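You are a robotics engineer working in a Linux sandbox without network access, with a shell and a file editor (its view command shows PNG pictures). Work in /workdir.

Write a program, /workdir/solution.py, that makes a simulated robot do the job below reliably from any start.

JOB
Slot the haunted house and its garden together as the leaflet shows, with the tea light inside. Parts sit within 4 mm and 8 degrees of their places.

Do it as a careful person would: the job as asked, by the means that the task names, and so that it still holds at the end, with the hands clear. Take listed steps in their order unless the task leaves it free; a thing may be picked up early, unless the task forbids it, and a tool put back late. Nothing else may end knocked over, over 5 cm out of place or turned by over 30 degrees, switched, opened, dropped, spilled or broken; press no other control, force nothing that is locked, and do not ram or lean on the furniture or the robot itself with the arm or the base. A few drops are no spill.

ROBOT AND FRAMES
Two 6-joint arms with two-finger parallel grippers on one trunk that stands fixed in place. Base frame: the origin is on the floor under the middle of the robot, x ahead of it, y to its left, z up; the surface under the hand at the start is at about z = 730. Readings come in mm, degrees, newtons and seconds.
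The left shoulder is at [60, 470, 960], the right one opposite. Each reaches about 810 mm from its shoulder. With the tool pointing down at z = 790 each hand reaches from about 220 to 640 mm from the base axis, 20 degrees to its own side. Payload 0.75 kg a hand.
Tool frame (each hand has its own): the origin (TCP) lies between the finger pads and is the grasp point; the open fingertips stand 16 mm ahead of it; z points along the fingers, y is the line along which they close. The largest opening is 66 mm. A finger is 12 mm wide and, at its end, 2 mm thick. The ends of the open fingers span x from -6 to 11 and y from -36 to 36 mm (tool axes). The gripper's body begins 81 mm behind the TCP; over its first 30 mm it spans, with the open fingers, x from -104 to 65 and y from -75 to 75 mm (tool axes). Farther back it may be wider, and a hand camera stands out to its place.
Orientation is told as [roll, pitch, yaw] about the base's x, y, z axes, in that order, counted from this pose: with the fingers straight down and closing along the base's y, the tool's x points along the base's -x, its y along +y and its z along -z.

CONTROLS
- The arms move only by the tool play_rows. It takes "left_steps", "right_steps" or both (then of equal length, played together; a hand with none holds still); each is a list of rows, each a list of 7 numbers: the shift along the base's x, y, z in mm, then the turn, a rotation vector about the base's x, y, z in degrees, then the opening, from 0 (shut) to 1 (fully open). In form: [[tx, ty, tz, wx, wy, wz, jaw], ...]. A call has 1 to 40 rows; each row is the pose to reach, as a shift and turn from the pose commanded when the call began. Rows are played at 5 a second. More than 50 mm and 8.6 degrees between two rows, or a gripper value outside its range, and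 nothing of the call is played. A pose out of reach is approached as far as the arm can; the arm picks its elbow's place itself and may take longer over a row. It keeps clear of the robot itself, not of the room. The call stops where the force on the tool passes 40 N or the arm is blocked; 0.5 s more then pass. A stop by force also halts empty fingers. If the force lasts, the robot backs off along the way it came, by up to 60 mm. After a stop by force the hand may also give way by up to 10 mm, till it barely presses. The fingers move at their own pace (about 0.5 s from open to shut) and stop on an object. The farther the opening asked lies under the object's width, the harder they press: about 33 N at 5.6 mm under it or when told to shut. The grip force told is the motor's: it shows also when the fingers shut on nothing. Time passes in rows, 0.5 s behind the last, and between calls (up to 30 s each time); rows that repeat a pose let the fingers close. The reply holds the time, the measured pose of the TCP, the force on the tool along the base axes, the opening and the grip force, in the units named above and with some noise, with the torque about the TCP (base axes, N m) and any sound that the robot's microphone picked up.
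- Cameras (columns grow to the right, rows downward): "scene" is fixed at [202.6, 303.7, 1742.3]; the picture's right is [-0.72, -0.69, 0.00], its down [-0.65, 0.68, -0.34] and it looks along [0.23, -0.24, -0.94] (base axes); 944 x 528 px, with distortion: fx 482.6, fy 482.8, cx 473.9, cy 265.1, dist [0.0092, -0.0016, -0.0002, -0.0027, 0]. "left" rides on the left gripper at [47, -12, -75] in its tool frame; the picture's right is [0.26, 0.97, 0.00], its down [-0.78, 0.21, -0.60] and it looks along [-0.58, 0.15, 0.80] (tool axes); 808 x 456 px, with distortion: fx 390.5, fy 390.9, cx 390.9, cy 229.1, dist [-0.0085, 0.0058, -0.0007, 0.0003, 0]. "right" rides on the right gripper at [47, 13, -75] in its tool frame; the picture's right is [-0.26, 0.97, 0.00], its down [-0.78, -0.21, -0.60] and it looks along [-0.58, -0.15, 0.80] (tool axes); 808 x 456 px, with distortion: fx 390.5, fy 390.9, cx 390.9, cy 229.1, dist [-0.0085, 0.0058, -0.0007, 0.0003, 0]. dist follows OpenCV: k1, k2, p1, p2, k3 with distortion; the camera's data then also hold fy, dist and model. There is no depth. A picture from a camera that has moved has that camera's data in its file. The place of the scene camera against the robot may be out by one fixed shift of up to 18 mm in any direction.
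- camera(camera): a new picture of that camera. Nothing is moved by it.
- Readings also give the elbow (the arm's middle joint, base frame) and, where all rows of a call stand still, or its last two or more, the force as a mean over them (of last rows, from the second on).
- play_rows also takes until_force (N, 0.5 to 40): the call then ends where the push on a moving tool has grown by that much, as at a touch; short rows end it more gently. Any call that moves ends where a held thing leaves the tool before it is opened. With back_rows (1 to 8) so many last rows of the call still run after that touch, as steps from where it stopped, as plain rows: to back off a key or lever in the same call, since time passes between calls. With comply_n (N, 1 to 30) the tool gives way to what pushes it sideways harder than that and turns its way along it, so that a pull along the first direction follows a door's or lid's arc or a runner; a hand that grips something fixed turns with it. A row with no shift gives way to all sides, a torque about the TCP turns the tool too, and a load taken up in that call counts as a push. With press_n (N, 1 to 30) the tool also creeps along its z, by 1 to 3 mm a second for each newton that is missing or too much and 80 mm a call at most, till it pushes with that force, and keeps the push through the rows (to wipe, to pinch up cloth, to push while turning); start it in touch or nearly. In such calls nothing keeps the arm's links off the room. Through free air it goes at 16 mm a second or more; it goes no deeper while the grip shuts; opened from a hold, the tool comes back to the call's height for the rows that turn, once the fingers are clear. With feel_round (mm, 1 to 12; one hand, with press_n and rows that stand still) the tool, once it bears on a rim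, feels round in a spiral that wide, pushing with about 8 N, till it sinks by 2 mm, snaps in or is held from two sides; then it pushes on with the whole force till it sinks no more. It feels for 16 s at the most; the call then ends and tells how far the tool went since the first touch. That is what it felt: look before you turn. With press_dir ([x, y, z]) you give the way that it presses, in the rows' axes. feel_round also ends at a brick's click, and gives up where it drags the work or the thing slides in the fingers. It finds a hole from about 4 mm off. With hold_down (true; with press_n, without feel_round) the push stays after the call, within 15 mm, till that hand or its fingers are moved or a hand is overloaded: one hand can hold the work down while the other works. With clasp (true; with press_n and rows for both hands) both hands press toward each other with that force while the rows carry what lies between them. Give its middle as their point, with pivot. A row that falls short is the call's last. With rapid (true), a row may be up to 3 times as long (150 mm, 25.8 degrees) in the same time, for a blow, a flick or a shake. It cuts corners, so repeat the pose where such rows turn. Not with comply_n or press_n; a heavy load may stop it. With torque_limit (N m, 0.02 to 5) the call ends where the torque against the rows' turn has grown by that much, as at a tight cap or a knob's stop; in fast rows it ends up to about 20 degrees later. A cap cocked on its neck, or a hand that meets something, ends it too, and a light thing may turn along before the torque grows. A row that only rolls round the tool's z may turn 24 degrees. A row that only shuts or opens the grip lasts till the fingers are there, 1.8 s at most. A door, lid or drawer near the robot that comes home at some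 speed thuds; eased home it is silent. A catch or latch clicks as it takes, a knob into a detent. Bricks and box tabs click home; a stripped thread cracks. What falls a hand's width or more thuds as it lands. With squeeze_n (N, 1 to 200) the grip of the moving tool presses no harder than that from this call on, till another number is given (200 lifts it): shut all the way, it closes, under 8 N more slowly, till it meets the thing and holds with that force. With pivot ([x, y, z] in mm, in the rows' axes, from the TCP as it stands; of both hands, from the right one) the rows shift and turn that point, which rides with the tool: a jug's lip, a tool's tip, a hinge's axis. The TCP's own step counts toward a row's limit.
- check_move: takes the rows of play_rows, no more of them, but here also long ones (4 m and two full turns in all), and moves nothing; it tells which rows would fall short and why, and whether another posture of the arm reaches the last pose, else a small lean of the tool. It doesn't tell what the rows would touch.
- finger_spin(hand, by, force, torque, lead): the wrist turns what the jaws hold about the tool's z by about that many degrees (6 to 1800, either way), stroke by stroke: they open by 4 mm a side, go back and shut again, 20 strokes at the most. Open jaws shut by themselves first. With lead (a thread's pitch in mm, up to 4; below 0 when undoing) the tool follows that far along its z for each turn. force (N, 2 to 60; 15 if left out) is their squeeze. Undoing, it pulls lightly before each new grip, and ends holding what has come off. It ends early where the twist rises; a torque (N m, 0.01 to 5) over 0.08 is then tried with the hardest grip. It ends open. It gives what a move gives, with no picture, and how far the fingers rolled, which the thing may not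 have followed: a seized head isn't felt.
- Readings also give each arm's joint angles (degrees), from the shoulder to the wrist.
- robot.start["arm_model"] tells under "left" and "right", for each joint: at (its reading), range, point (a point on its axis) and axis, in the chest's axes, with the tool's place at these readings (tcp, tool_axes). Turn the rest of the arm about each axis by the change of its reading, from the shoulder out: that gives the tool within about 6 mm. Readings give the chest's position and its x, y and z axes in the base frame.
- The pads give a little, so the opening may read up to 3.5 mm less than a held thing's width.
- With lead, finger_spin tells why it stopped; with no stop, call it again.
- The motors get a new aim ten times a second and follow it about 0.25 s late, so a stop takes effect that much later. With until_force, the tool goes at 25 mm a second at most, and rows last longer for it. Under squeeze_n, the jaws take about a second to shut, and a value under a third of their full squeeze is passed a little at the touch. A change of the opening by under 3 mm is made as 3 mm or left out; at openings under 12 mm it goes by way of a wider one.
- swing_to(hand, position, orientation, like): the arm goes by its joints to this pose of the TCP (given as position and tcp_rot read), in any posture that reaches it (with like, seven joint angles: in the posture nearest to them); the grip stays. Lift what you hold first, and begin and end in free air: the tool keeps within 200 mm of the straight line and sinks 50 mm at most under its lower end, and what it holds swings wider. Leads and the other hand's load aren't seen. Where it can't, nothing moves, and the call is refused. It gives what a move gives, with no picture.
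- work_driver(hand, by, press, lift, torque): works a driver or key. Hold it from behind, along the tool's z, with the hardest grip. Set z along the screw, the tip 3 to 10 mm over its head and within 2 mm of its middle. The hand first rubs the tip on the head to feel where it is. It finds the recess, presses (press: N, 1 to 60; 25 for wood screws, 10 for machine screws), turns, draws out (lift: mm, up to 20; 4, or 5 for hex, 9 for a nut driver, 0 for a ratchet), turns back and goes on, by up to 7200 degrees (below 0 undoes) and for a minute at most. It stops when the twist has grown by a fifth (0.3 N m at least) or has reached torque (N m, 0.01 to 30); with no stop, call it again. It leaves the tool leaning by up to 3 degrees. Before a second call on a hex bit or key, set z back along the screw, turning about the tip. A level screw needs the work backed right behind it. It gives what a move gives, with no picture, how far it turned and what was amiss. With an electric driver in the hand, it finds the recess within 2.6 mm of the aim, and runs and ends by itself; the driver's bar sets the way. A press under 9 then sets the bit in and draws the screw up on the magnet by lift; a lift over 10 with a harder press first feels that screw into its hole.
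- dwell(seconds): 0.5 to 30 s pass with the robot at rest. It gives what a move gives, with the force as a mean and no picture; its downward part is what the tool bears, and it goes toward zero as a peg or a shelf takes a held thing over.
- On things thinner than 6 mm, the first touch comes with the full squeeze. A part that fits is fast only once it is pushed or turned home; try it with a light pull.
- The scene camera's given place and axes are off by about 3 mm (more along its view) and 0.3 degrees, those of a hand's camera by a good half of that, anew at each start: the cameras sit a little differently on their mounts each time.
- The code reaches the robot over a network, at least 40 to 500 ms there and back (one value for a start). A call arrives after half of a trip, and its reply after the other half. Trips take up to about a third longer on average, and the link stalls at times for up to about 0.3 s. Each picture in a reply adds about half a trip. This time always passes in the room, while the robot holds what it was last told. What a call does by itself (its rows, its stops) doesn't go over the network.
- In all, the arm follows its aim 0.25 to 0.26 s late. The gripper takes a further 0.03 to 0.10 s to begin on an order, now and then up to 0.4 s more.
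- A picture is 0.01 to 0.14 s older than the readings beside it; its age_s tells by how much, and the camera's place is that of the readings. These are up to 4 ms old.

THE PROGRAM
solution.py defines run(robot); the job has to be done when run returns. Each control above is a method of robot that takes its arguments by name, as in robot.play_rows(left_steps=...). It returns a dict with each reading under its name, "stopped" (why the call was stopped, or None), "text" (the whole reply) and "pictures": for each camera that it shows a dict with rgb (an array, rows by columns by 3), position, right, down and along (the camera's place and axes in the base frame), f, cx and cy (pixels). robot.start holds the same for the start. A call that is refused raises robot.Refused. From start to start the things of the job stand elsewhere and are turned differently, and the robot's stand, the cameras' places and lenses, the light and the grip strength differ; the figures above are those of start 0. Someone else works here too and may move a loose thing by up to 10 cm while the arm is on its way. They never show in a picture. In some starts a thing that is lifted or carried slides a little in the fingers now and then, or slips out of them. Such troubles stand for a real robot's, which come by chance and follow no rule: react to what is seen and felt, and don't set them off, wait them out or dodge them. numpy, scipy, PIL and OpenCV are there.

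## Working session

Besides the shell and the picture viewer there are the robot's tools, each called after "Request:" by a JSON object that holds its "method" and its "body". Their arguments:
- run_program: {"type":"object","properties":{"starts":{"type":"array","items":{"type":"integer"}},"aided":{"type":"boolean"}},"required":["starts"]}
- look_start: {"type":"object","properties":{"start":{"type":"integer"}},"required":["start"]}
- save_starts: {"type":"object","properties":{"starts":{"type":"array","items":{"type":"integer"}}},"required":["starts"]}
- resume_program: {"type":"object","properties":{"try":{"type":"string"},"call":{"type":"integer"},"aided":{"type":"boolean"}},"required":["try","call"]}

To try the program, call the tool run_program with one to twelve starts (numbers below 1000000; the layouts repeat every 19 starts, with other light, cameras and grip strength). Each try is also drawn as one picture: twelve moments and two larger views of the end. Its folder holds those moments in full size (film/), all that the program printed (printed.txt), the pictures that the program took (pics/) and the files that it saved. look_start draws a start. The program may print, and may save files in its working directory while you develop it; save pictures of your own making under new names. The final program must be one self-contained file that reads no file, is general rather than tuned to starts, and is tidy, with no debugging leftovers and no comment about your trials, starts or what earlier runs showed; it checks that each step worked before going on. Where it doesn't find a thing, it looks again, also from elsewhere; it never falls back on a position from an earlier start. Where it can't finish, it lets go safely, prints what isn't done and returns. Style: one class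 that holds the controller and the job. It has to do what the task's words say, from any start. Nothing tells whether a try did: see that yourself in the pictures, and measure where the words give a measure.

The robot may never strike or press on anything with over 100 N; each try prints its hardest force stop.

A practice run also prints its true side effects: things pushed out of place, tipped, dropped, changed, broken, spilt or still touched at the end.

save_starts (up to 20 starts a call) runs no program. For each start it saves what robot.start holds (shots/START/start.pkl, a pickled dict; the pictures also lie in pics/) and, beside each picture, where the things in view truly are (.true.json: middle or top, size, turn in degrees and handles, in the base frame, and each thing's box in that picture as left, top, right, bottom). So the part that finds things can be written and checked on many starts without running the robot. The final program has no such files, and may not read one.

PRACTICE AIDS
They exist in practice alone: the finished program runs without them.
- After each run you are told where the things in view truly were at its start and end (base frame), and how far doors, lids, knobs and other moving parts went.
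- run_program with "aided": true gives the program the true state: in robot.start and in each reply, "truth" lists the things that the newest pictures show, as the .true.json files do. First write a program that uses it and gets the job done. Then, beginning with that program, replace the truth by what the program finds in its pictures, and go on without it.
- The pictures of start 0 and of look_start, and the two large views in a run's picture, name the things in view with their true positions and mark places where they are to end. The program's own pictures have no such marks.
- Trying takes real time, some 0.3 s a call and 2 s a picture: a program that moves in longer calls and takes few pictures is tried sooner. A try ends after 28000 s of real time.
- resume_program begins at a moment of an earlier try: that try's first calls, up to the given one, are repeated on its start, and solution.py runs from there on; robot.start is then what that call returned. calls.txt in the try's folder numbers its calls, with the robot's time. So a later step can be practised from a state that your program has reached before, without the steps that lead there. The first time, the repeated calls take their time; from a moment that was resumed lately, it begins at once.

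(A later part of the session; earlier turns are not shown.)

```bash
cd /workdir; cat src/g_job.py src/h_job.py
```

```text
    # ---- choosing grasps

    def holds(self, part, pose, grasps, task=None):
        """For each arm: what grasps cost for lifting a part from a pose, or for setting it there
        in a task, and how the part is best turned for each. Infinite where the arm can't."""
        gives = give_of(part, bool(task))
        twists = (part.kind.turns[:, None] @ gives).reshape(-1, 4, 4)
        rise, opening = (task.depth + HOVER, part.kind.snug) if task else (LIFT, part.kind.opening)
        ground = min(self.mat, carry(pose, part.shape.cloud)[:, 2].min())
        obstacles = [floor_at(ground)] + self.obstacles(part)[1:]
        costs = np.full((2, len(twists), len(grasps)), np.inf)
        for k, twist in enumerate(twists):
            hands = pose @ twist @ grasps
            for arm, own in zip(self.arms, costs):
                own[k] = awkwardness(arm.side, hands, rise) + 2 * bool(k % len(gives))
            near = costs[:, k].min(0) < costs[:, :k].min(1, initial=np.inf).max(0)
            costs[:, k, near] += crowding(hands[near], max(rise, LIFT), opening, obstacles)
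            costs[:, k, ~near] = np.inf
        return {arm.side: Record(costs=own.min(0), twists=twists[own.argmin(0)])
                for arm, own in zip(self.arms, costs)}

    def meeting_place(self, giver, part, held_by, taken_by):
        """The giver's posture for passing a part over in free air; None where there is none."""
        taker, tries = giver.other, 5000
        poses = shift(self.random.uniform((280, -110, 950), (460, 110, 1090), (tries, 3)))
        poses[:, :3, :3] = Rotation.random(tries, self.random).as_matrix()
        postures = [joints_for(arm.side, poses @ grasp @ back)
                    for back in (np.eye(4), BACKED_OFF)
                    for arm, grasp in ((giver, held_by), (taker, taken_by))]
        costs = sum(strain(joints) + np.abs(joints[:, 3:]).sum(1) / 300 for joints in postures)
        for k in np.argsort(costs)[:min(12, np.isfinite(costs).sum())]:
            giving, taking = self.bodies(giver, postures[0][k]), self.bodies(taker, postures[1][k])
            gaps = [gaps_between(body.shape, body.local[None], self.obstacles(part) + others)[0]
                    for body, others in zip(giving + taking, (taking[1:], taking, [], []))]
            if min(gaps) > 30:
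                return postures[0][k]
        return None

    def plan_handover(self, giver, part, grasps, costs, onward):
        """The cheapest pair of grasps that both hands can have on a part at once."""
        kind, best = part.kind, Record(cost=np.inf)
        usable = varied(kind.grasps, onward, 250)
        takes = (kind.turns[:, None] @ kind.grasps[usable]).reshape(-1, 4, 4)
        for k in varied(grasps, costs, 600):
            totals = costs[k] + np.tile(onward[usable], len(kind.turns)) + DETOUR
            totals += np.maximum(0, 130 - angle_between(takes[:, :3, 2], grasps[k, :3, 2])) / 30
            hopeful = np.flatnonzero((totals < best.cost - 0.3)
                                     & (length(takes[:, :3, 3] - grasps[k, :3, 3]) > 22))
            holder = [frame("gripper", None, grasps[k], shape=gripper(kind.opening))]
            gaps = gaps_between(gripper(kind.opening), takes[hopeful], holder, 14)
            totals = np.where(gaps > 4, totals[hopeful] + (14 - gaps) ** 2 / 25, np.inf)
            if totals.min(initial=np.inf) < best.cost - 0.3:
                take = takes[hopeful[totals.argmin()]]
                posture = self.meeting_place(giver, part, grasps[k], take)
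                if posture is not None:
                    best = Record(cost=totals.min(), index=k, way="handover", take=take,
                                  posture=posture)
        return best

    def free_spots(self, part):
        """Poses in which a solid part could stand: on the lawn, or on the mat between things."""
        foot, base = -part.shape.cloud[:, 2].min(), world(self.base)
        others = [thing for thing in self.obstacles(part)[1:] if thing is not self.base]
        lawn = grid(np.arange(-100, 101, 25), np.arange(-60, 61, 30), [foot])
        lawn = shift(carry(base, lawn[length(lawn[:, :2] - (-116, 50)) > 55]))
        homes = np.array([thing.home[:2, 3] for thing in self.things if thing.name != "leaflet"])
        pairs, shares = self.random.choice(homes, (2, 400)), self.random.uniform(0.2, 0.8, (400, 1))
        mat = shift(np.c_[shares * pairs[0] + (1 - shares) * pairs[1], np.full(400, self.mat + foot)])
        for spots, near in ((lawn, others), (mat, others + [self.base])):
            spots = spots @ turn(Z, self.random.uniform(0, 360, len(spots)))
            spots = spots[gaps_between(part.shape, spots, near) > 14]
            yield from sorted(spots, key=lambda spot: length(spot[:2, 3] - (300, 0)))[:8]

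    def plan_stopover(self, arm, part, grasps, costs, onward):
        """The cheapest spot at which to put a solid part down, to take it anew."""
        best = Record(cost=np.inf)
        for spot in self.free_spots(part):
            task = Record(name=part.name, on="base", place=inverse(world(self.base)) @ spot, depth=0)
            there = costs + self.holds(part, spot, grasps, task)[arm.side].costs + 1.5 * DETOUR
            if there.min() < best.cost:
                cost = there.min() + min((hold.costs + onward[side]).min() for side, hold
                                         in self.holds(part, spot, part.kind.grasps).items())
                if cost < best.cost:
                    best = Record(cost=cost, index=there.argmin(), way="stopover", task=task)
        return best

    def plan(self, part, task):
        """The cheapest way on for a part: straight to its place, by a handover or by a stopover."""
        kind, holder, goal = part.kind, self.holder_of(part), self.goal_of(task)
        onward = {side: kind.costs + hold.costs
                  for side, hold in self.holds(part, goal, kind.grasps, task).items()}
        if holder:
            grasps = inverse(self.in_hand(holder))[None]
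            starts = [(holder, grasps, np.zeros(1),
                       self.holds(part, goal, grasps, task)[holder.side].costs)]
        else:
            picks = self.holds(part, world(part), kind.grasps)
            starts = [(arm, picks[arm.side].twists @ kind.grasps, picks[arm.side].costs + kind.costs,
                       picks[arm.side].costs + onward[arm.side]) for arm in self.arms]
        best = min((Record(cost=straight.min(), index=straight.argmin(), way="straight", arm=arm)
                    for arm, _, _, straight in starts), key=lambda option: option.cost)
        for arm, grasps, costs, _ in starts:
            passed = np.minimum(onward[arm.other.side], kind.costs + onward[arm.side].min() + DETOUR)
            for method, aim, least in ((self.plan_handover, passed, passed.min() + DETOUR),
                                       (self.plan_stopover, onward, 2 * DETOUR)):
                if costs.min() + least < best.cost and not (aim is onward and is_card(part)):
                    option = method(arm, part, grasps, costs, aim)
                    if option.cost < best.cost:
                        best, option.arm = option, arm
        if not holder:
            best.twist, best.grasp = picks[best.arm.side].twists[best.index], kind.grasps[best.index]
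        return best

    def support_for(self, task):
        return next(thing for thing in self.things if thing.name == task.on)

    def goal_of(self, task):
        return world(self.support_for(task)) @ task.place

    # ---- choosing where the boards should lie

    def loose_parts(self):
        return [thing for thing in self.things
                if thing.parent is None and thing.name not in ("base", "rack", "leaflet")]

    def board_moves(self, board, turns):
        """The poses near a board's first one that it can slide to, each with its cost."""
        spots = [0 * Z] + [reach * turn(Z, yaw)[:3, 0] for reach in (NUDGE / 2, NUDGE)
                           for yaw in range(0, 360, 30)]
        poses = shift(np.array(spots))[:, None] @ board.home @ turn(Z, np.array(turns, float))
        others = [thing for thing in self.things
                  if thing.name in ("base", "rack", "leaflet") and thing is not board]
        least = min(3, gaps_between(board.shape, board.local[None], others)[0] - 1)
        for pose in poses.reshape(-1, 4, 4):
            way, size = between(board.local, pose, (0.3, 0.6, 1)), step_of(inverse(board.local) @ pose)
            if gaps_between(board.shape, way, others).min() > least:
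                pushes = gaps_between(board.shape, way, self.loose_parts()).min() < 2
                yield pose, DETOUR * (1 + pushes) + length(size[:3]) / 20 + abs(size[5]) / 8

    def demands_on_base(self):
        """For each step of the leaflet: the hand's poses over the base that it could be done
        with, their costs, and what fetching the part would add for each arm."""
        built = [frame("base", shape=self.base.shape)]
        for task in LEAFLET:
            part = self.new_part(task.name, LOOSE_PLAY)
            part.local = next(thing.local for thing in built if thing.name == task.on) @ task.place
            gives, kind = give_of(part, True), part.kind
            hands = part.local @ kind.turns[:, None, None] @ gives[:, None] @ kind.grasps
            costs = kind.costs + 2 * (np.arange(len(gives)) > 0)[:, None] + 0 * hands[..., 0, 0]
            hands, costs = hands[hands[..., 2, 2] < -0.3], costs[hands[..., 2, 2] < -0.3]
            costs += crowding(hands, task.depth + HOVER, kind.snug, built + [floor_at(-SLAB)])
            some = varied(hands, costs, 300)
            source = next(thing for thing in self.things if thing.name == task.name)
            picks = (world(source) @ kind.turns[:, None] @ kind.grasps[::5]).reshape(-1, 4, 4)
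            picks = picks[picks[:, 2, 2] < -0.5]
            fetch = np.minimum(DETOUR, [awkwardness(side, picks, LIFT).min() for side in MIRROR])
            yield hands[some], costs[some], task.depth + HOVER, fetch - fetch.min()
            built.append(part)

    def best_base_pose(self):
        """Where the base lets the arms reach all its slots best; None if that is where it lies."""
        demands = list(self.demands_on_base())

        def cost(move):
            pose, effort = move
            return effort + sum(
                min((costs + awkwardness(side, pose @ hands, rise)).min(initial=40) + extra
                    for side, extra in zip(MIRROR, fetch)) for hands, costs, rise, fetch in demands)

        pose, effort = min([(self.base.local, 0), *self.board_moves(self.base, range(-24, 25, 12))], key=cost)
        return pose if effort else None

    def best_rack_pose(self, rack, part, task, cost):
        """A pose for a rack that makes a part in it or behind it easier to fetch, or None."""
        def promise(move):
            rack.local, effort = move
            if part.parent is not rack:
                return effort - length(world(part)[:3, 3] - rack.local[:3, 3]) / 4
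            picks = (world(part) @ part.kind.turns[:, None] @ part.kind.grasps[::5]).reshape(-1, 4, 4)
            picks = picks[picks[:, 2, 2] < -0.6]
            return effort + 2 * min(awkwardness(side, picks, LIFT).min(initial=99) for side in MIRROR)

        pose, best = rack.local, None
        for rack.local, effort in sorted(list(self.board_moves(rack, (-15, 0, 15))), key=promise)[:3]:
            total = self.plan(part, task).cost + effort / 2
            if total < cost:
                best, cost = rack.local, total
        rack.local = pose
        return best

    # ---- keeping track of things

    def inspect(self, thing):
        """Looks at a thing closely, from another side if need be, and seeks it if it is gone."""
        arm = self.arms[int(world(thing)[1, 3] < 0)]
        for _ in range(2):
            self.aim_at(arm, thing, (), 1.2 * thing.shape.radius + 110, 1.2 * thing.shape.radius + 210)
            if self.measure([self.look(arm)], [thing]):
                return
        self.hunt(thing)

    def hunt(self, thing):
        raise RuntimeError(f"the {thing.name} is nowhere to be seen")

    def watch(self, arm, support):
        """Places a held part against its support, with both cameras."""
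        for _ in range(3):
            if self.measure([self.look(arm), self.look(arm.other)], [arm.held, support]):
                return
            self.aim_at(arm.other, arm.held, [support])
        raise RuntimeError(f"the {arm.held.name} isn't seen over the {support.name}")

    def offset_from(self, part, goal):
        """A part's shift and turn from a goal, in whichever of its like turns is nearest."""
        offsets = step_of(inverse(goal @ part.kind.turns) @ world(part))
        return offsets[length(offsets[:, 3:]).argmin()]

    def sits_in_place(self, part, task):
        offset = self.offset_from(part, self.goal_of(task))
        middle = carry(moved(offset), part.shape.middle) - part.shape.middle
        spin = offset[3:5] if part.name == "tea light" else offset[3:]
        return max(length(middle), length(offset[:3])) < 3.6 and offset[2] < 2 and length(spin) < 6

    # ---- taking hold, and letting go

    def way_out(self, arm, hand, obstacles):
        """A pose near a given one that has more room, and a free straight way from it."""
        ways = unit([Z, Z - hand[:3, 2] * 1.01, -hand[:3, 2]])
        poses = shift(ways[:, None] * np.arange(6, 43, 6)[:, None]) @ hand
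        joints = joints_for(arm.side, poses)
        gaps = gaps_between(gripper(round(arm.width)), poses.reshape(-1, 4, 4), obstacles, 14)
        gaps = np.where(joint_room(joints) > -4, gaps.reshape(3, -1), -99)
        worth = gaps + 3 * np.minimum(8, np.minimum.accumulate(gaps, axis=1)) - 0.1 * np.arange(7)
        return poses.reshape(-1, 4, 4)[worth.argmax()]

    def grip(self, arm, part, hold):
        """Closes the fingers on a part, with the hand at a pose in the part's frame."""
        giver = self.holder_of(part)
        self.set_opening(arm, part.kind.opening)
        obstacles = self.obstacles(None) + (self.bodies(giver) if giver else [])
        stand_off = inverse(world(part)) @ self.way_out(arm, world(part) @ hold, obstacles)
        self.travel(arm, joints_for(arm.side, world(part) @ stand_off))
        free = [(part, GIVEN_PLAY)] if giver else None
        if not self.measure([self.look(arm)], [], [part], 24, free) and not giver:
            raise RuntimeError(f"the {part.name} isn't where it was")
        self.trace(arm, between(world(part) @ stand_off, world(part) @ hold,
                                (0, 0, 0.1, 0.25, 0.4, 0.55, 0.7, 0.8, 0.9, 0.96, 1)))
        self.set_opening(arm, 0)
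        if not max(0.8, part.kind.width - 6) < arm.width < part.kind.opening - 4:
            self.let_go(arm, part.kind.opening)
            raise RuntimeError(f"the {arm.side} hand missed the {part.name}")

    def carry_off(self, arm, part, grasp):
        arm.held, arm.grip.local = part, PADS
        part.parent, part.local = arm.grip, inverse(grasp @ PADS)

    def let_go(self, arm, opening):
        """Eases off, opens the fingers and draws them clear."""
        self.glide(arm, world(arm.hand), touching=True)
        arm.held = None
        self.set_opening(arm, opening)
        obstacles = self.obstacles(None) + self.bodies(arm.other)
        self.glide(arm, self.way_out(arm, world(arm.hand), obstacles), 3)

    def take(self, arm, part, twist, grasp):
        """Grips a part and lifts it; a card is rocked as it rises, lest its rack come along."""
        board = part.parent
        self.grip(arm, part, twist @ grasp)
        self.carry_off(arm, part, grasp)
        hand, foot = world(arm.hand), world(part)[:3, 3]
        rises = np.r_[0, 0, 0, 0, np.linspace(0.5, 13, 14), 17, 22, 27, LIFT]
        rocks = np.sin(np.arange(len(rises)) * np.pi / 2) * (rises < 11) * 0.6 * is_card(part)
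        self.trace(arm, shift(rises[:, None] * Z) @ about(foot, turn(Z, rocks)) @ hand, True)
        if board and not self.measure([self.look(arm)], [], [board]):
            raise RuntimeError(f"the {board.name} doesn't lie as it did")

    def drag(self, board, goal):
        """Slides the base by its rim, or a rack by one of its cards."""
        handles = [board] if board is self.base else [t for t in self.things if t.parent is board]
        motion, options = goal @ inverse(board.local), []
        for handle in handles:
            kind = handle.kind
            for arm, hold in zip(self.arms, self.holds(handle, world(handle), kind.grasps).values()):
                hands = world(handle) @ hold.twists @ kind.grasps
                costs = (hold.costs + kind.costs + awkwardness(arm.side, motion @ hands, LIFT)
                         + (hands[:, 2, 3] - self.mat) / 20 + length(hands[:, :2, 3] - board.local[:2, 3]) / 50)
                best = costs.argmin()
                options.append((costs[best], arm, handle, hold.twists[best] @ kind.grasps[best]))
        cost, arm, handle, hold = min(options, key=lambda option: option[0])
        if not np.isfinite(cost):
            raise RuntimeError(f"no hand can slide the {board.name}")
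        self.inspect(handle)
        self.grip(arm, handle, hold)
        way = between(board.local, goal, np.linspace(0, 1, 26))
        way[:, :3, 3] = np.linspace(board.local[:3, 3], (*goal[:2, 3], board.local[2, 3]), 26)
        self.trace(arm, way @ inverse(board.local) @ world(arm.hand), True)
        board.local = goal
        self.let_go(arm, handle.kind.opening)
        for thing in [board] + self.loose_parts():
            if gaps_between(board.shape, goal[None], [thing])[0] < 3:
                self.inspect(thing)

    def hand_over(self, giver, posture, take):
        taker, part = giver.other, giver.held
        self.travel(giver, posture)
        self.aim_at(taker, part, then=joints_for(taker.side, world(part) @ take @ BACKED_OFF))
        if not self.measure([self.look(taker)], [part], search=24, free=[(part, LOOSE_PLAY)]):
            raise RuntimeError(f"the {part.name} isn't seen in the {giver.side} hand")
        self.grip(taker, part, take)
        self.carry_off(taker, part, take)
        self.let_go(giver, part.kind.opening)

    # ---- setting a part

    def lower(self, arm, goal, rises, tilts, sway):
        """Takes a held part through heights over a goal, swaying it to find its slot."""
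        part, beat = arm.held, np.arange(len(rises)) * np.pi / 3.5
        sway = sway * np.minimum(1, np.arange(len(rises))[::-1] / 4)
        along = 0.3 if is_card(part) else 1
        offsets = np.c_[along * sway * np.sin(beat * 0.77), sway * np.sin(beat), rises]
        toe = (np.sign(tilts[0]) * part.kind.foot, 0, -TAB)
        poses = (goal @ shift(offsets) @ about(toe, turn(Z, 0.5 * sway * np.sin(beat * 0.6)) @ turn(Y, tilts)))
        self.trace(arm, poses @ inverse(self.in_hand(arm)), True)

    def seat(self, arm, task):
        """Brings a held part over its place and works it home, while the other hand watches."""
        part, support = arm.held, self.support_for(task)
        hold = self.holds(part, self.goal_of(task), inverse(self.in_hand(arm))[None], task)[arm.side]
        seat, entry = task.place @ hold.twists[0], task.depth
        hover = world(support) @ shift((entry + HOVER) * Z) @ seat
        self.travel(arm, joints_for(arm.side, hover @ inverse(self.in_hand(arm))))
        self.aim_at(arm.other, part, [support])
        tilt = np.degrees(2.5 / (2 * part.kind.foot)) * (part.kind.foot > 20) if part.kind.foot else 0
        tilt *= np.sign(inverse(self.in_hand(arm))[0, 3])
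        tries = 0
        for _ in range(12):
            self.watch(arm, support)
            goal = world(support) @ seat
            offset = self.offset_from(part, goal)
            low, high = offset[2] + np.array([-1, 1]) * abs(np.radians(offset[4])) * part.kind.foot
            if high < 1.2 and length(offset[:2]) < 2.5:
                return
            if low > entry + 4 or low > entry - 1.3 and length(offset[:2]) > 1.5:
                rises = np.r_[np.linspace(max(low, entry + 2), entry + 3, 5), entry + 2.2, entry + 1.5]
                self.lower(arm, goal, rises, np.full(7, tilt), 0)
            elif low > entry - 1.3:
                rises = np.linspace(entry + 1, entry - 3.5, 30 if tries else 8)
                self.lower(arm, goal, rises, np.full(len(rises), tilt), np.linspace(0.6, 1.2, len(rises)) * min(tries, 2))
                tries += 1
            else:
                rises = np.linspace(low, -1.5, int(12 + low / 3))
                self.lower(arm, goal, rises, tilt * np.clip((rises - 1) / (entry - 4), 0, 1), 0.3 * tries)
                tries += 1
        raise RuntimeError(f"the {part.name} doesn't go home")

    def release(self, arm, support):
        part = arm.held
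        attach(part, support)
        part.play = SLOTTED_PLAY if support else LOOSE_PLAY
        openings = (part.kind.opening, (part.kind.opening + part.kind.snug) // 2)
        roomy = [opening for opening in openings
                 if crowding(world(arm.hand)[None], LIFT, opening, self.obstacles(part))[0] < 1.5]
        self.let_go(arm, max(roomy + [part.kind.snug]))
        if not self.measure([self.look(arm.other)], [part]):
            self.inspect(part)

    def advance(self, part, task):
        """Does the next thing that brings a part nearer to its place."""
        if self.holder_of(part):
            plan = self.plan(part, task)
            if not np.isfinite(plan.cost):
                raise RuntimeError(f"no grasp takes the {part.name} to its place")
        else:
            self.inspect(part)
            plan = self.plan(part, task)
            rack = min((thing for thing in self.things if thing.name == "rack"),
                       key=lambda thing: length(world(thing)[:3, 3] - world(part)[:3, 3]))
            fetch = min(hold.costs.min() for hold in self.holds(part, world(part), part.kind.grasps).values())
            if fetch > 4.5 and any(thing.parent is rack for thing in self.things):
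                pose = self.best_rack_pose(rack, part, task, plan.cost)
                if pose is not None:
                    return self.drag(rack, pose)
            if not np.isfinite(plan.cost):
                raise RuntimeError(f"no grasp takes the {part.name} to its place")
            self.take(plan.arm, part, plan.twist, plan.grasp)
        if plan.way == "handover":
            self.hand_over(plan.arm, plan.posture, plan.take)
        else:
            self.seat(plan.arm, task if plan.way == "straight" else plan.task)
            self.release(plan.arm, self.support_for(task) if plan.way == "straight" else None)

    def set_part(self, task):
        done = self.set_parts.values()
        part = max((thing for thing in self.things
                    if thing.name == task.name and not any(thing is other for other in done)),
                   key=lambda thing: abs(world(thing)[1, 3]))
        for _ in range(6):
            self.advance(part, task)
            if not self.holder_of(part) and self.sits_in_place(part, task):
                self.set_parts[task.number] = part
                return
        raise RuntimeError(f"the {part.name} isn't in its place")
```

```bash
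cd /workdir; cat dev/drive.py dev/hook.py dev/off.py dev/ov.py dev/conf.json dev/build.py dev/planoff.py; cat solution.py
```

```text
import hook,job as J,time,json,traceback
def run(robot):
    C=json.load(open('/workdir/dev/conf.json'));hook.KEEP=C.get('keep',False)
    if C.get('resume'):
        b=hook.restore(robot,'/workdir/runs/'+C['resume']);b.note(robot.start) if 'left_position' in robot.start else None
    else:
        b=J.HouseBuilder(hook.Tap(robot))
        for a in b.arms: b.take_command(a)
        b.find_base();b.calibrate();hook.snapshot(b,'cal');hook.log('cpu',time.process_time())
        b.survey();hook.listing(b);hook.log('cpu',time.process_time())
    try:
        for task in J.LEAFLET[:C.get('upto',99)]:
            if task.number in b.set_parts: continue
            hook.snapshot(b,'t%02d'%task.number)
            if task.number==1:
                pose=b.best_base_pose()
                if pose is not None: b.drag(b.base,pose)
            b.set_part(task);hook.log('DONE',task.name,'cpu %.0f'%time.process_time())
    except RuntimeError as e: print('FAIL',task.number,task.name,e);hook.log(traceback.format_exc())
    hook.snapshot(b,'end')
    print(len(b.set_parts),'set',hook.STATE['clock'],'cpu',time.process_time())
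"""Development wrapper: logs, overlays, snapshots."""
import os
os.environ.setdefault('OMP_NUM_THREADS','1');os.environ.setdefault('OPENBLAS_NUM_THREADS','1')
import sys,time,pickle,functools,traceback,cv2,numpy as np
cv2.setNumThreads(1)
import job as J
from dbg import draw
LOG=None;T0=time.time();STATE=dict(calls=0,clock=0,pic=0,n=0,depth=0)
def log(*a):
    global LOG
    LOG=LOG or open('trace.txt','w')
    print('%6.0f c%d'%(STATE['clock'],STATE['calls']),' '*STATE['depth'],*a,file=LOG,flush=True)
J.log=log
class Tap:
    def __init__(s,r): s.r=r;s.start=r.start;s.Refused=r.Refused
    def __getattr__(s,n):
        f=getattr(s.r,n)
        def g(**k):
            STATE['calls']+=1
            try:o=f(**k)
            except s.r.Refused as e: log('REFUSED',n,e);raise
            STATE['clock']=o.get('clock',STATE['clock']);STATE['last']=o if n!='camera' else STATE.get('last')
            odd={k:v for k,v in o.items() if v and not k.startswith(('left_','right_','chest','text','clock','pictures','left joints','right joints'))}
            if odd: log('ODD',n,odd)
            return o
        return g
def wrap(name,after=None,enter=False):
    f=getattr(J.HouseBuilder,name,None)
    if f is None: return
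    @functools.wraps(f)
    def g(s,*a,**k):
        if enter: log('>',name,*[getattr(x,'side',None) or getattr(x,'name','') for x in a if isinstance(x,J.Record)]);STATE['depth']+=1
        try: r=f(s,*a,**k)
        except RuntimeError as e:
            if enter: log('!',name,e)
            raise
        finally:
            if enter: STATE['depth']-=1
        if after: after(s,r,*a,**k)
        return r
    setattr(J.HouseBuilder,name,g)
def after_look(s,v,arm):
    STATE['pic']+=1;v.n=STATE['pic'];v.call=STATE['calls']
    if KEEP: pickle.dump((dict(vars(v),rgb=v.rgb.astype(np.float16),tones=None),[(t.name,J.world(t)) for t in s.things]),open('view%03d.pkl'%v.n,'wb'))
_fit=J.fit
def fit(*a,**k):
    r=_fit(*a,**k);STATE['fit']=r;r.moved=[(n.name,n.local) for n,_ in a[3]]
    if STATE.get('measuring'): r.images=[draw(v,r.edges,1) for v in a[0]]
    return r
J.fit=fit
_measure=J.HouseBuilder.measure
def measure(s,views,needed,around=(),*a,**k):
    targets=list({id(t):t for x in (*needed,*around) for t in(x,J.root_of(x)) if hasattr(t,'shape')}.values())
    before=[J.world(t) for t in targets];STATE['measuring']=True
    try: r=_measure(s,views,needed,around,*a,**k)
    finally: STATE['measuring']=False
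    f=STATE['fit'];STATE['n']+=1;os.makedirs('ov',exist_ok=True);cv2.imwrite('ov/%03d.jpg'%STATE['n'],np.hstack(f.images))
    log('M%d'%STATE['n'],'ok' if r else 'BAD',[v.n for v in views],'%d/%.2f'%J.agreement(f,None),*['| %s %s %s'%(t.name,' '.join('%d/%.2f'%J.agreement(f,t,v) for v in views),J.step_of(J.inverse(b)@J.world(t)).round(1)) for t,b in zip(targets,before)])
    return r
J.HouseBuilder.measure=measure
wrap('look',after_look)
wrap('recognise',lambda s,r,t,views,*a,**k: r>.25 and log('R',t.name,[v.n for v in views],'%.2f'%r,J.step_of(J.world(t)).round(1)))
def after_follow(s,r,arm,path,*a,**k):
    o=STATE['last'];log('f',arm.side[0],len(path),'miss',(J.world(arm.hand)[:3,3]-J.tool_pose(arm.side,path[-1])[:3,3]).round(1),(arm.joints-path[-1]).round(2),'q',arm.joints.round().astype(int),'F',o[arm.side+'_force'],'w',arm.width)
wrap('follow',after_follow)
for n in 'find_base calibrate survey read_rack park aim_at take seat hand_over set_part let_go hunt lift inspect grip drag recover put_down'.split(): wrap(n,enter=True)
def after_plan(s,r,part,task):
    log('PLAN',part.name,r.arm.side,r.way,'%.1f'%r.cost,'' if not hasattr(r,'grasp') else 'tcp %s lean %.0f'%(r.grasp[:3,3].round(),np.degrees(np.arctan2(-r.grasp[0,2],-r.grasp[2,2]))))
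wrap('plan',after_plan)
wrap('offset_from',lambda s,r,*a,**k: log('OFF',a[0].name,r.round(2)))
wrap('watch',lambda s,r,arm,*a,**k: log('grip',arm.side,J.step_of(J.inverse(J.PADS)@arm.grip.local).round(2)))
KEEP=False
def snapshot(b,tag):
    d={k:v for k,v in vars(b).items() if k not in('robot','kinds')};os.makedirs('snap',exist_ok=True)
    kept=[(t,t.kind,t.shape) for t in b.things if hasattr(t,'kind')]
    for t,_,_ in kept: t.kind=t.shape=None
    pickle.dump((d,{k:STATE[k] for k in('calls','pic','n')}),open('snap/%s_c%d.pkl'%(tag,STATE['calls']),'wb'))
    for t,t.kind,t.shape in kept: pass
def restore(robot,path):
    d,st=pickle.load(open(path,'rb'));b=J.HouseBuilder.__new__(J.HouseBuilder);vars(b).update(d);b.robot=Tap(robot);STATE.update(st)
    b.kinds=J.kinds();STATE['clock']=getattr(robot,'start',None) and robot.start.get('clock',0) or 0
    for t in b.things:
        if hasattr(t,'kind'): t.kind=b.kinds[t.name];t.shape=t.kind.shape
    return b
def listing(b):
    for t in b.things: log('T',t.name,J.step_of(J.world(t)).round(1))
import sys,pickle,glob,os; sys.path.insert(0,'/workdir/dev')
import hook,job as J,numpy as np,cv2
from job import *
from dbg import draw;from mont import mont
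hook.LOG=sys.stdout
class NoRobot: start=None;Refused=Exception
def load(run,tag): return hook.restore(NoRobot,sorted(glob.glob(f'/workdir/runs/{run}/snap/{tag}_c*.pkl'))[0])
def view(run,n):
    d,T=pickle.load(open(f'/workdir/runs/{run}/view%03d.pkl'%n,'rb'));v=Record(**d);v.rgb=v.rgb.astype(np.float32);v.tones=tone(v.rgb);v.T=T;return v
import sys;sys.path.insert(0,'/workdir/dev')
import cv2;from mont import mont
run,cols,scale=sys.argv[1],int(sys.argv[2]),float(sys.argv[3]);ims=[]
for n in sys.argv[4:]:
    im=cv2.imread(f'/workdir/runs/{run}/ov/%03d.jpg'%int(n))
    for k in range(0,im.shape[1],808):
        p=im[:,k:k+808].copy();cv2.putText(p,n,(5,30),0,1,(0,255,255),2);ims.append(p)
mont(ims,'/workdir/pics/g.png',cols,scale)
{"keep":true,"upto":17}
import glob,sys
def source(): return ''.join(open(f).read() for f in sorted(glob.glob('/workdir/src/[a-z]_*.py')))
if __name__=='__main__':
    open(sys.argv[1] if len(sys.argv)>1 else '/workdir/dev/job.py','w').write(source().rstrip()+'\n')
import sys; sys.path.insert(0,'/workdir/dev')
from off import *
import json,time
def truth(s):
    out={}
    for f in glob.glob(f'/workdir/shots/{s}/pics/*.true.json'):
        T=json.load(open(f));T=T if isinstance(T,list) else T['things']
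        for t in T: out[t['name'],tuple(t['centre'])]=t
    return list(out.values())
REL=[('door wall',615,280),('window wall',615,407),('side wall',550,280),('side wall',550,407),('fence',490,280),('fence',490,407),('black tree',615,-190),('brown tree',616,-305),('ghost',550,-190),('bat',550,-290),('gravestone',490,-170),('gravestone',490,-240),('pumpkin',490,-315)]
KNOWN={(9,'cap'):(676,-308,-16),(12,'cap'):(667,-211,9),(16,'cap'):(680,-218,16),(17,'cap'):(706,-401,46),(18,'cap'):(695,-465,15),(15,'tower'):(669,-348,-29),(15,'cap'):(453,-441,-9),(9,'tower'):(364,-405,17),(12,'tower'):(313,-271,-41),(16,'tower'):(354,-322,48),(17,'tower'):(385,-371,-48),(5,'cap'):(333,-331,-10),(6,'cap'):(290,-450,20)}
def scene(s):
    class R: start=pickle.load(open(f'/workdir/shots/{s}/start.pkl','rb'));Refused=Exception
    b=HouseBuilder(R);T=truth(s);g={t['name']:t for t in T};b.mat=739;b.floor.local=shift(739*Z)
    ref=[n for n in('door wall','window wall','black tree') if n in g][0];r=[x for x in REL if x[0]==ref][0]
    B=shift((*g[ref]['centre'][:2],0))@turn(Z,g[ref]['yaw']+90)@shift((-r[1],-r[2],0))
    b.base.local=shift((*g['garden base']['centre'][:2],751))@turn(Z,g['garden base']['yaw']);b.things=[b.base,frame('leaflet',None,B@shift((660,44,739)),shape=leaflet())]
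    racks=[frame('rack',None,B@shift((553,y,751)),shape=slab(82.5,120.5,WOOD,GRAIN),play=BOARD_PLAY) for y in(344,-256)];b.things+=racks
    for n,x,y in REL:
        p=b.new_part(n,SLOTTED_PLAY);p.local=B@shift((x,y,741 if n in('side wall','brown tree') else 751))@turn(Z,90);attach(p,racks[y<0]);b.things.append(p)
    for n,d in(('tea light',(316,29)),('roof',(354,316)),('tower',(364,-446)),('cap',(352,-341))):
        p=b.new_part(n,LOOSE_PLAY)
        if n in g:
            t=g[n];p.local=shift((*t['centre'][:2],t['foot_top_z'][0] if n!='roof' else 739))@turn(Z,t['yaw'])
            if t['tilt']>45: p.local=p.local@shift((-57,0,18))@turn(Y,90)
        else: p.local=B@shift((*d,749 if n=='cap' else 735))@turn(Z,s*20)
        if (s,n) in KNOWN: k=KNOWN[s,n];p.local=shift((k[0],k[1],749 if n=='cap' else 739))@turn(Z,k[2])
        b.things.append(p)
    for a in b.arms: b.locate(a,shift((330,-340*MIRROR[a.side],1040))@TOOL_DOWN)
    for t in b.things: t.home=t.local
    return b
if __name__=='__main__':
  for s in map(int,sys.argv[1:]):
    b=scene(s);out=[];t0=time.time();done=[]
    for task in LEAFLET:
        part=max([t for t in b.things if t.name==task.name and t not in done],key=lambda t:abs(world(t)[1,3]));done.append(part)
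        if task.name=='window wall':
            t1=time.time();p=b.best_base_pose();p=b.base.local if p is None else p;out.append('[%s t%.0f]'%(np.r_[(p-b.base.local)[:2,3],step_of(inverse(b.base.local)@p)[5]].round().astype(int),time.time()-t1));b.base.local=p
        o=b.plan(part,task)
        if o.cost>9:
            pk=min(h.costs.min() for h in b.holds(part,world(part),part.kind.grasps).values())
            if pk>3.5:
                r=min((t for t in b.things if t.name=='rack'),key=lambda t:length(world(t)[:3,3]-world(part)[:3,3]));p=b.best_rack_pose(r,part,task,o.cost)
                if p is not None: out.append('{%.0f %s}'%(o.cost,np.r_[(p-r.local)[:2,3],step_of(inverse(r.local)@p)[5]].round().astype(int)));r.local=p;o=b.plan(part,task)
        if np.isfinite(o.cost): out.append('%s:%s%s%.0f'%(task.name[:3],o.arm.side[0],dict(straight='',handover='H',stopover='S')[o.way],o.cost))
        else:
            k=part.kind;out.append('%s:XX(p%s,g%s)'%(task.name[:3],*[[int(np.isfinite(h.costs).sum()) for h in H.values()] for H in(b.holds(part,world(part),k.grasps),b.holds(part,b.goal_of(task),k.grasps,task))]))
        part.parent=b.support_for(task);part.local=task.place
    print(s,' '.join(out).replace(', ','/'),'t%.0f'%(time.time()-t0),flush=True)
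import sys; sys.path.insert(0,'/workdir/dev')
import drive
def run(robot): drive.run(robot)
```

View /workdir/start0/pics/000_scene.png

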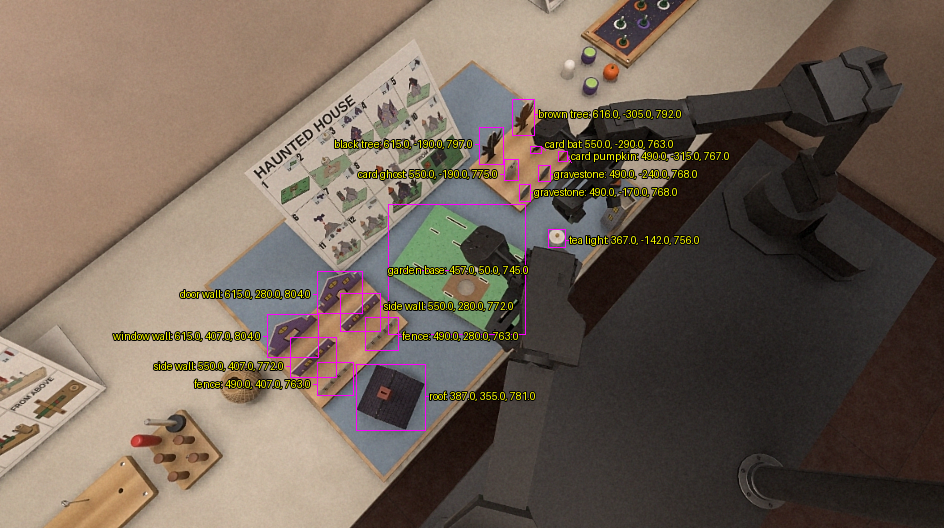

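```bash
cd /workdir; python3 dev/build.py; echo '{"keep":true,"upto":17}' > dev/conf.json; df -h . | tail -1
```

```text
/dev/vda        252G  2.5G   79G   4% /
```

Request:
{"method": "run_program", "body": {"starts": [3,1]}}

```text
start 3: the program ran to its end; ended at 791 s after 292 calls; force stops 0; side effects: house side2 is still touched; picture: runs/017_start3/film.png
truly, at the start (base frame, mm): garden base middle [485.0, 45.0, 745.0], turned -90.0 degrees; door wall middle [615.0, 280.0, 804.0], turned -90.0 degrees; window wall middle [615.0, 407.0, 804.0], turned -90.0 degrees; side wall middle [550.0, 280.0, 772.0], turned -90.0 degrees; side wall middle [550.0, 407.0, 772.0], turned -90.0 degrees; black tree middle [615.0, -190.0, 797.0], turned -90.0 degrees; brown tree middle [616.0, -305.0, 792.0], turned -90.0 degrees; card ghost middle [550.0, -190.0, 775.0], turned -90.0 degrees; card pumpkin middle [490.0, -315.0, 767.0], turned -90.0 degrees; gravestone middle [490.0, -170.0, 768.0], turned -90.0 degrees; gravestone middle [490.0, -240.0, 768.0], turned -90.0 degrees; fence middle [490.0, 280.0, 763.0], turned -90.0 degrees; fence middle [490.0, 407.0, 763.0], turned -90.0 degrees; card bat middle [550.0, -290.0, 763.0], turned -90.0 degrees; tea light middle [316.0, 29.0, 756.0], turned -157.0 degrees; roof middle [354.0, 316.0, 781.0], turned 103.0 degrees
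truly, at the end (base frame, mm): garden base middle [459.0, 50.0, 745.0], turned -85.0 degrees; door wall middle [462.0, 65.0, 804.0], turned -85.0 degrees; window wall middle [530.0, 70.0, 804.0], turned -85.0 degrees; side wall middle [553.0, 406.0, 805.0], turned -90.0 degrees; black tree middle [615.0, -190.0, 797.0], turned -90.0 degrees; brown tree middle [616.0, -305.0, 792.0], turned -90.0 degrees; card ghost middle [550.0, -190.0, 775.0], turned -90.0 degrees; card pumpkin middle [490.0, -315.0, 767.0], turned -90.0 degrees; gravestone middle [490.0, -170.0, 768.0], turned -90.0 degrees; gravestone middle [490.0, -240.0, 768.0], turned -90.0 degrees; fence middle [490.0, 280.0, 763.0], turned -90.0 degrees; fence middle [490.0, 407.0, 763.0], turned -90.0 degrees; card bat middle [550.0, -290.0, 763.0], turned -90.0 degrees; tea light middle [497.0, 68.0, 764.0], turned 162.0 degrees; roof middle [354.0, 316.0, 781.0], turned 103.0 degrees; tower middle [360.0, -444.0, 787.0], turned -126.0 degrees
FAIL 3 side wall the left arm finds no free way
3 set 791.0 cpu 339.195842942

start 1: the program ran to its end; ended at 282 s after 63 calls; force stops 0; side effects: none; picture: runs/017_start1/film.png
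truly, at the start (base frame, mm): garden base middle [430.0, 42.0, 745.0], turned -90.0 degrees; door wall middle [560.0, 277.0, 804.0], turned -90.0 degrees; window wall middle [560.0, 404.0, 804.0], turned -90.0 degrees; side wall middle [495.0, 277.0, 772.0], turned -90.0 degrees; side wall middle [495.0, 404.0, 772.0], turned -90.0 degrees; black tree middle [559.0, -193.0, 797.0], turned -90.0 degrees; brown tree middle [560.0, -308.0, 792.0], turned -90.0 degrees; card ghost middle [494.0, -193.0, 775.0], turned -90.0 degrees; card pumpkin middle [434.0, -318.0, 767.0], turned -90.0 degrees; gravestone middle [434.0, -173.0, 768.0], turned -90.0 degrees; gravestone middle [434.0, -243.0, 768.0], turned -90.0 degrees; fence middle [435.0, 277.0, 763.0], turned -90.0 degrees; fence middle [435.0, 404.0, 763.0], turned -90.0 degrees; card bat middle [494.0, -293.0, 763.0], turned -90.0 degrees; tea light middle [281.0, -13.0, 756.0], turned 29.0 degrees; roof middle [306.0, 295.0, 781.0], turned -64.0 degrees
truly, at the end (base frame, mm): garden base middle [430.0, 42.0, 745.0], turned -90.0 degrees; door wall middle [560.0, 277.0, 804.0], turned -90.0 degrees; window wall middle [560.0, 404.0, 804.0], turned -90.0 degrees; side wall middle [495.0, 277.0, 772.0], turned -90.0 degrees; side wall middle [495.0, 404.0, 772.0], turned -90.0 degrees; black tree middle [559.0, -193.0, 797.0], turned -90.0 degrees; brown tree middle [560.0, -308.0, 792.0], turned -90.0 degrees; card ghost middle [494.0, -193.0, 775.0], turned -90.0 degrees; card pumpkin middle [434.0, -318.0, 767.0], turned -90.0 degrees; gravestone middle [434.0, -173.0, 768.0], turned -90.0 degrees; gravestone middle [434.0, -243.0, 768.0], turned -90.0 degrees; fence middle [435.0, 277.0, 763.0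], turned -90.0 degrees; fence middle [435.0, 404.0, 763.0], turned -90.0 degrees; card bat middle [494.0, -293.0, 763.0], turned -90.0 degrees; tea light middle [281.0, -13.0, 756.0], turned 29.0 degrees; roof middle [306.0, 295.0, 781.0], turned -64.0 degrees
FAIL 0 tea light the right arm stopped: row 15 (row 15: the arm would meet the robot's body; short by 5.0 mm and 0.0 degrees)
0 set 282.3 cpu 180.239141811
```

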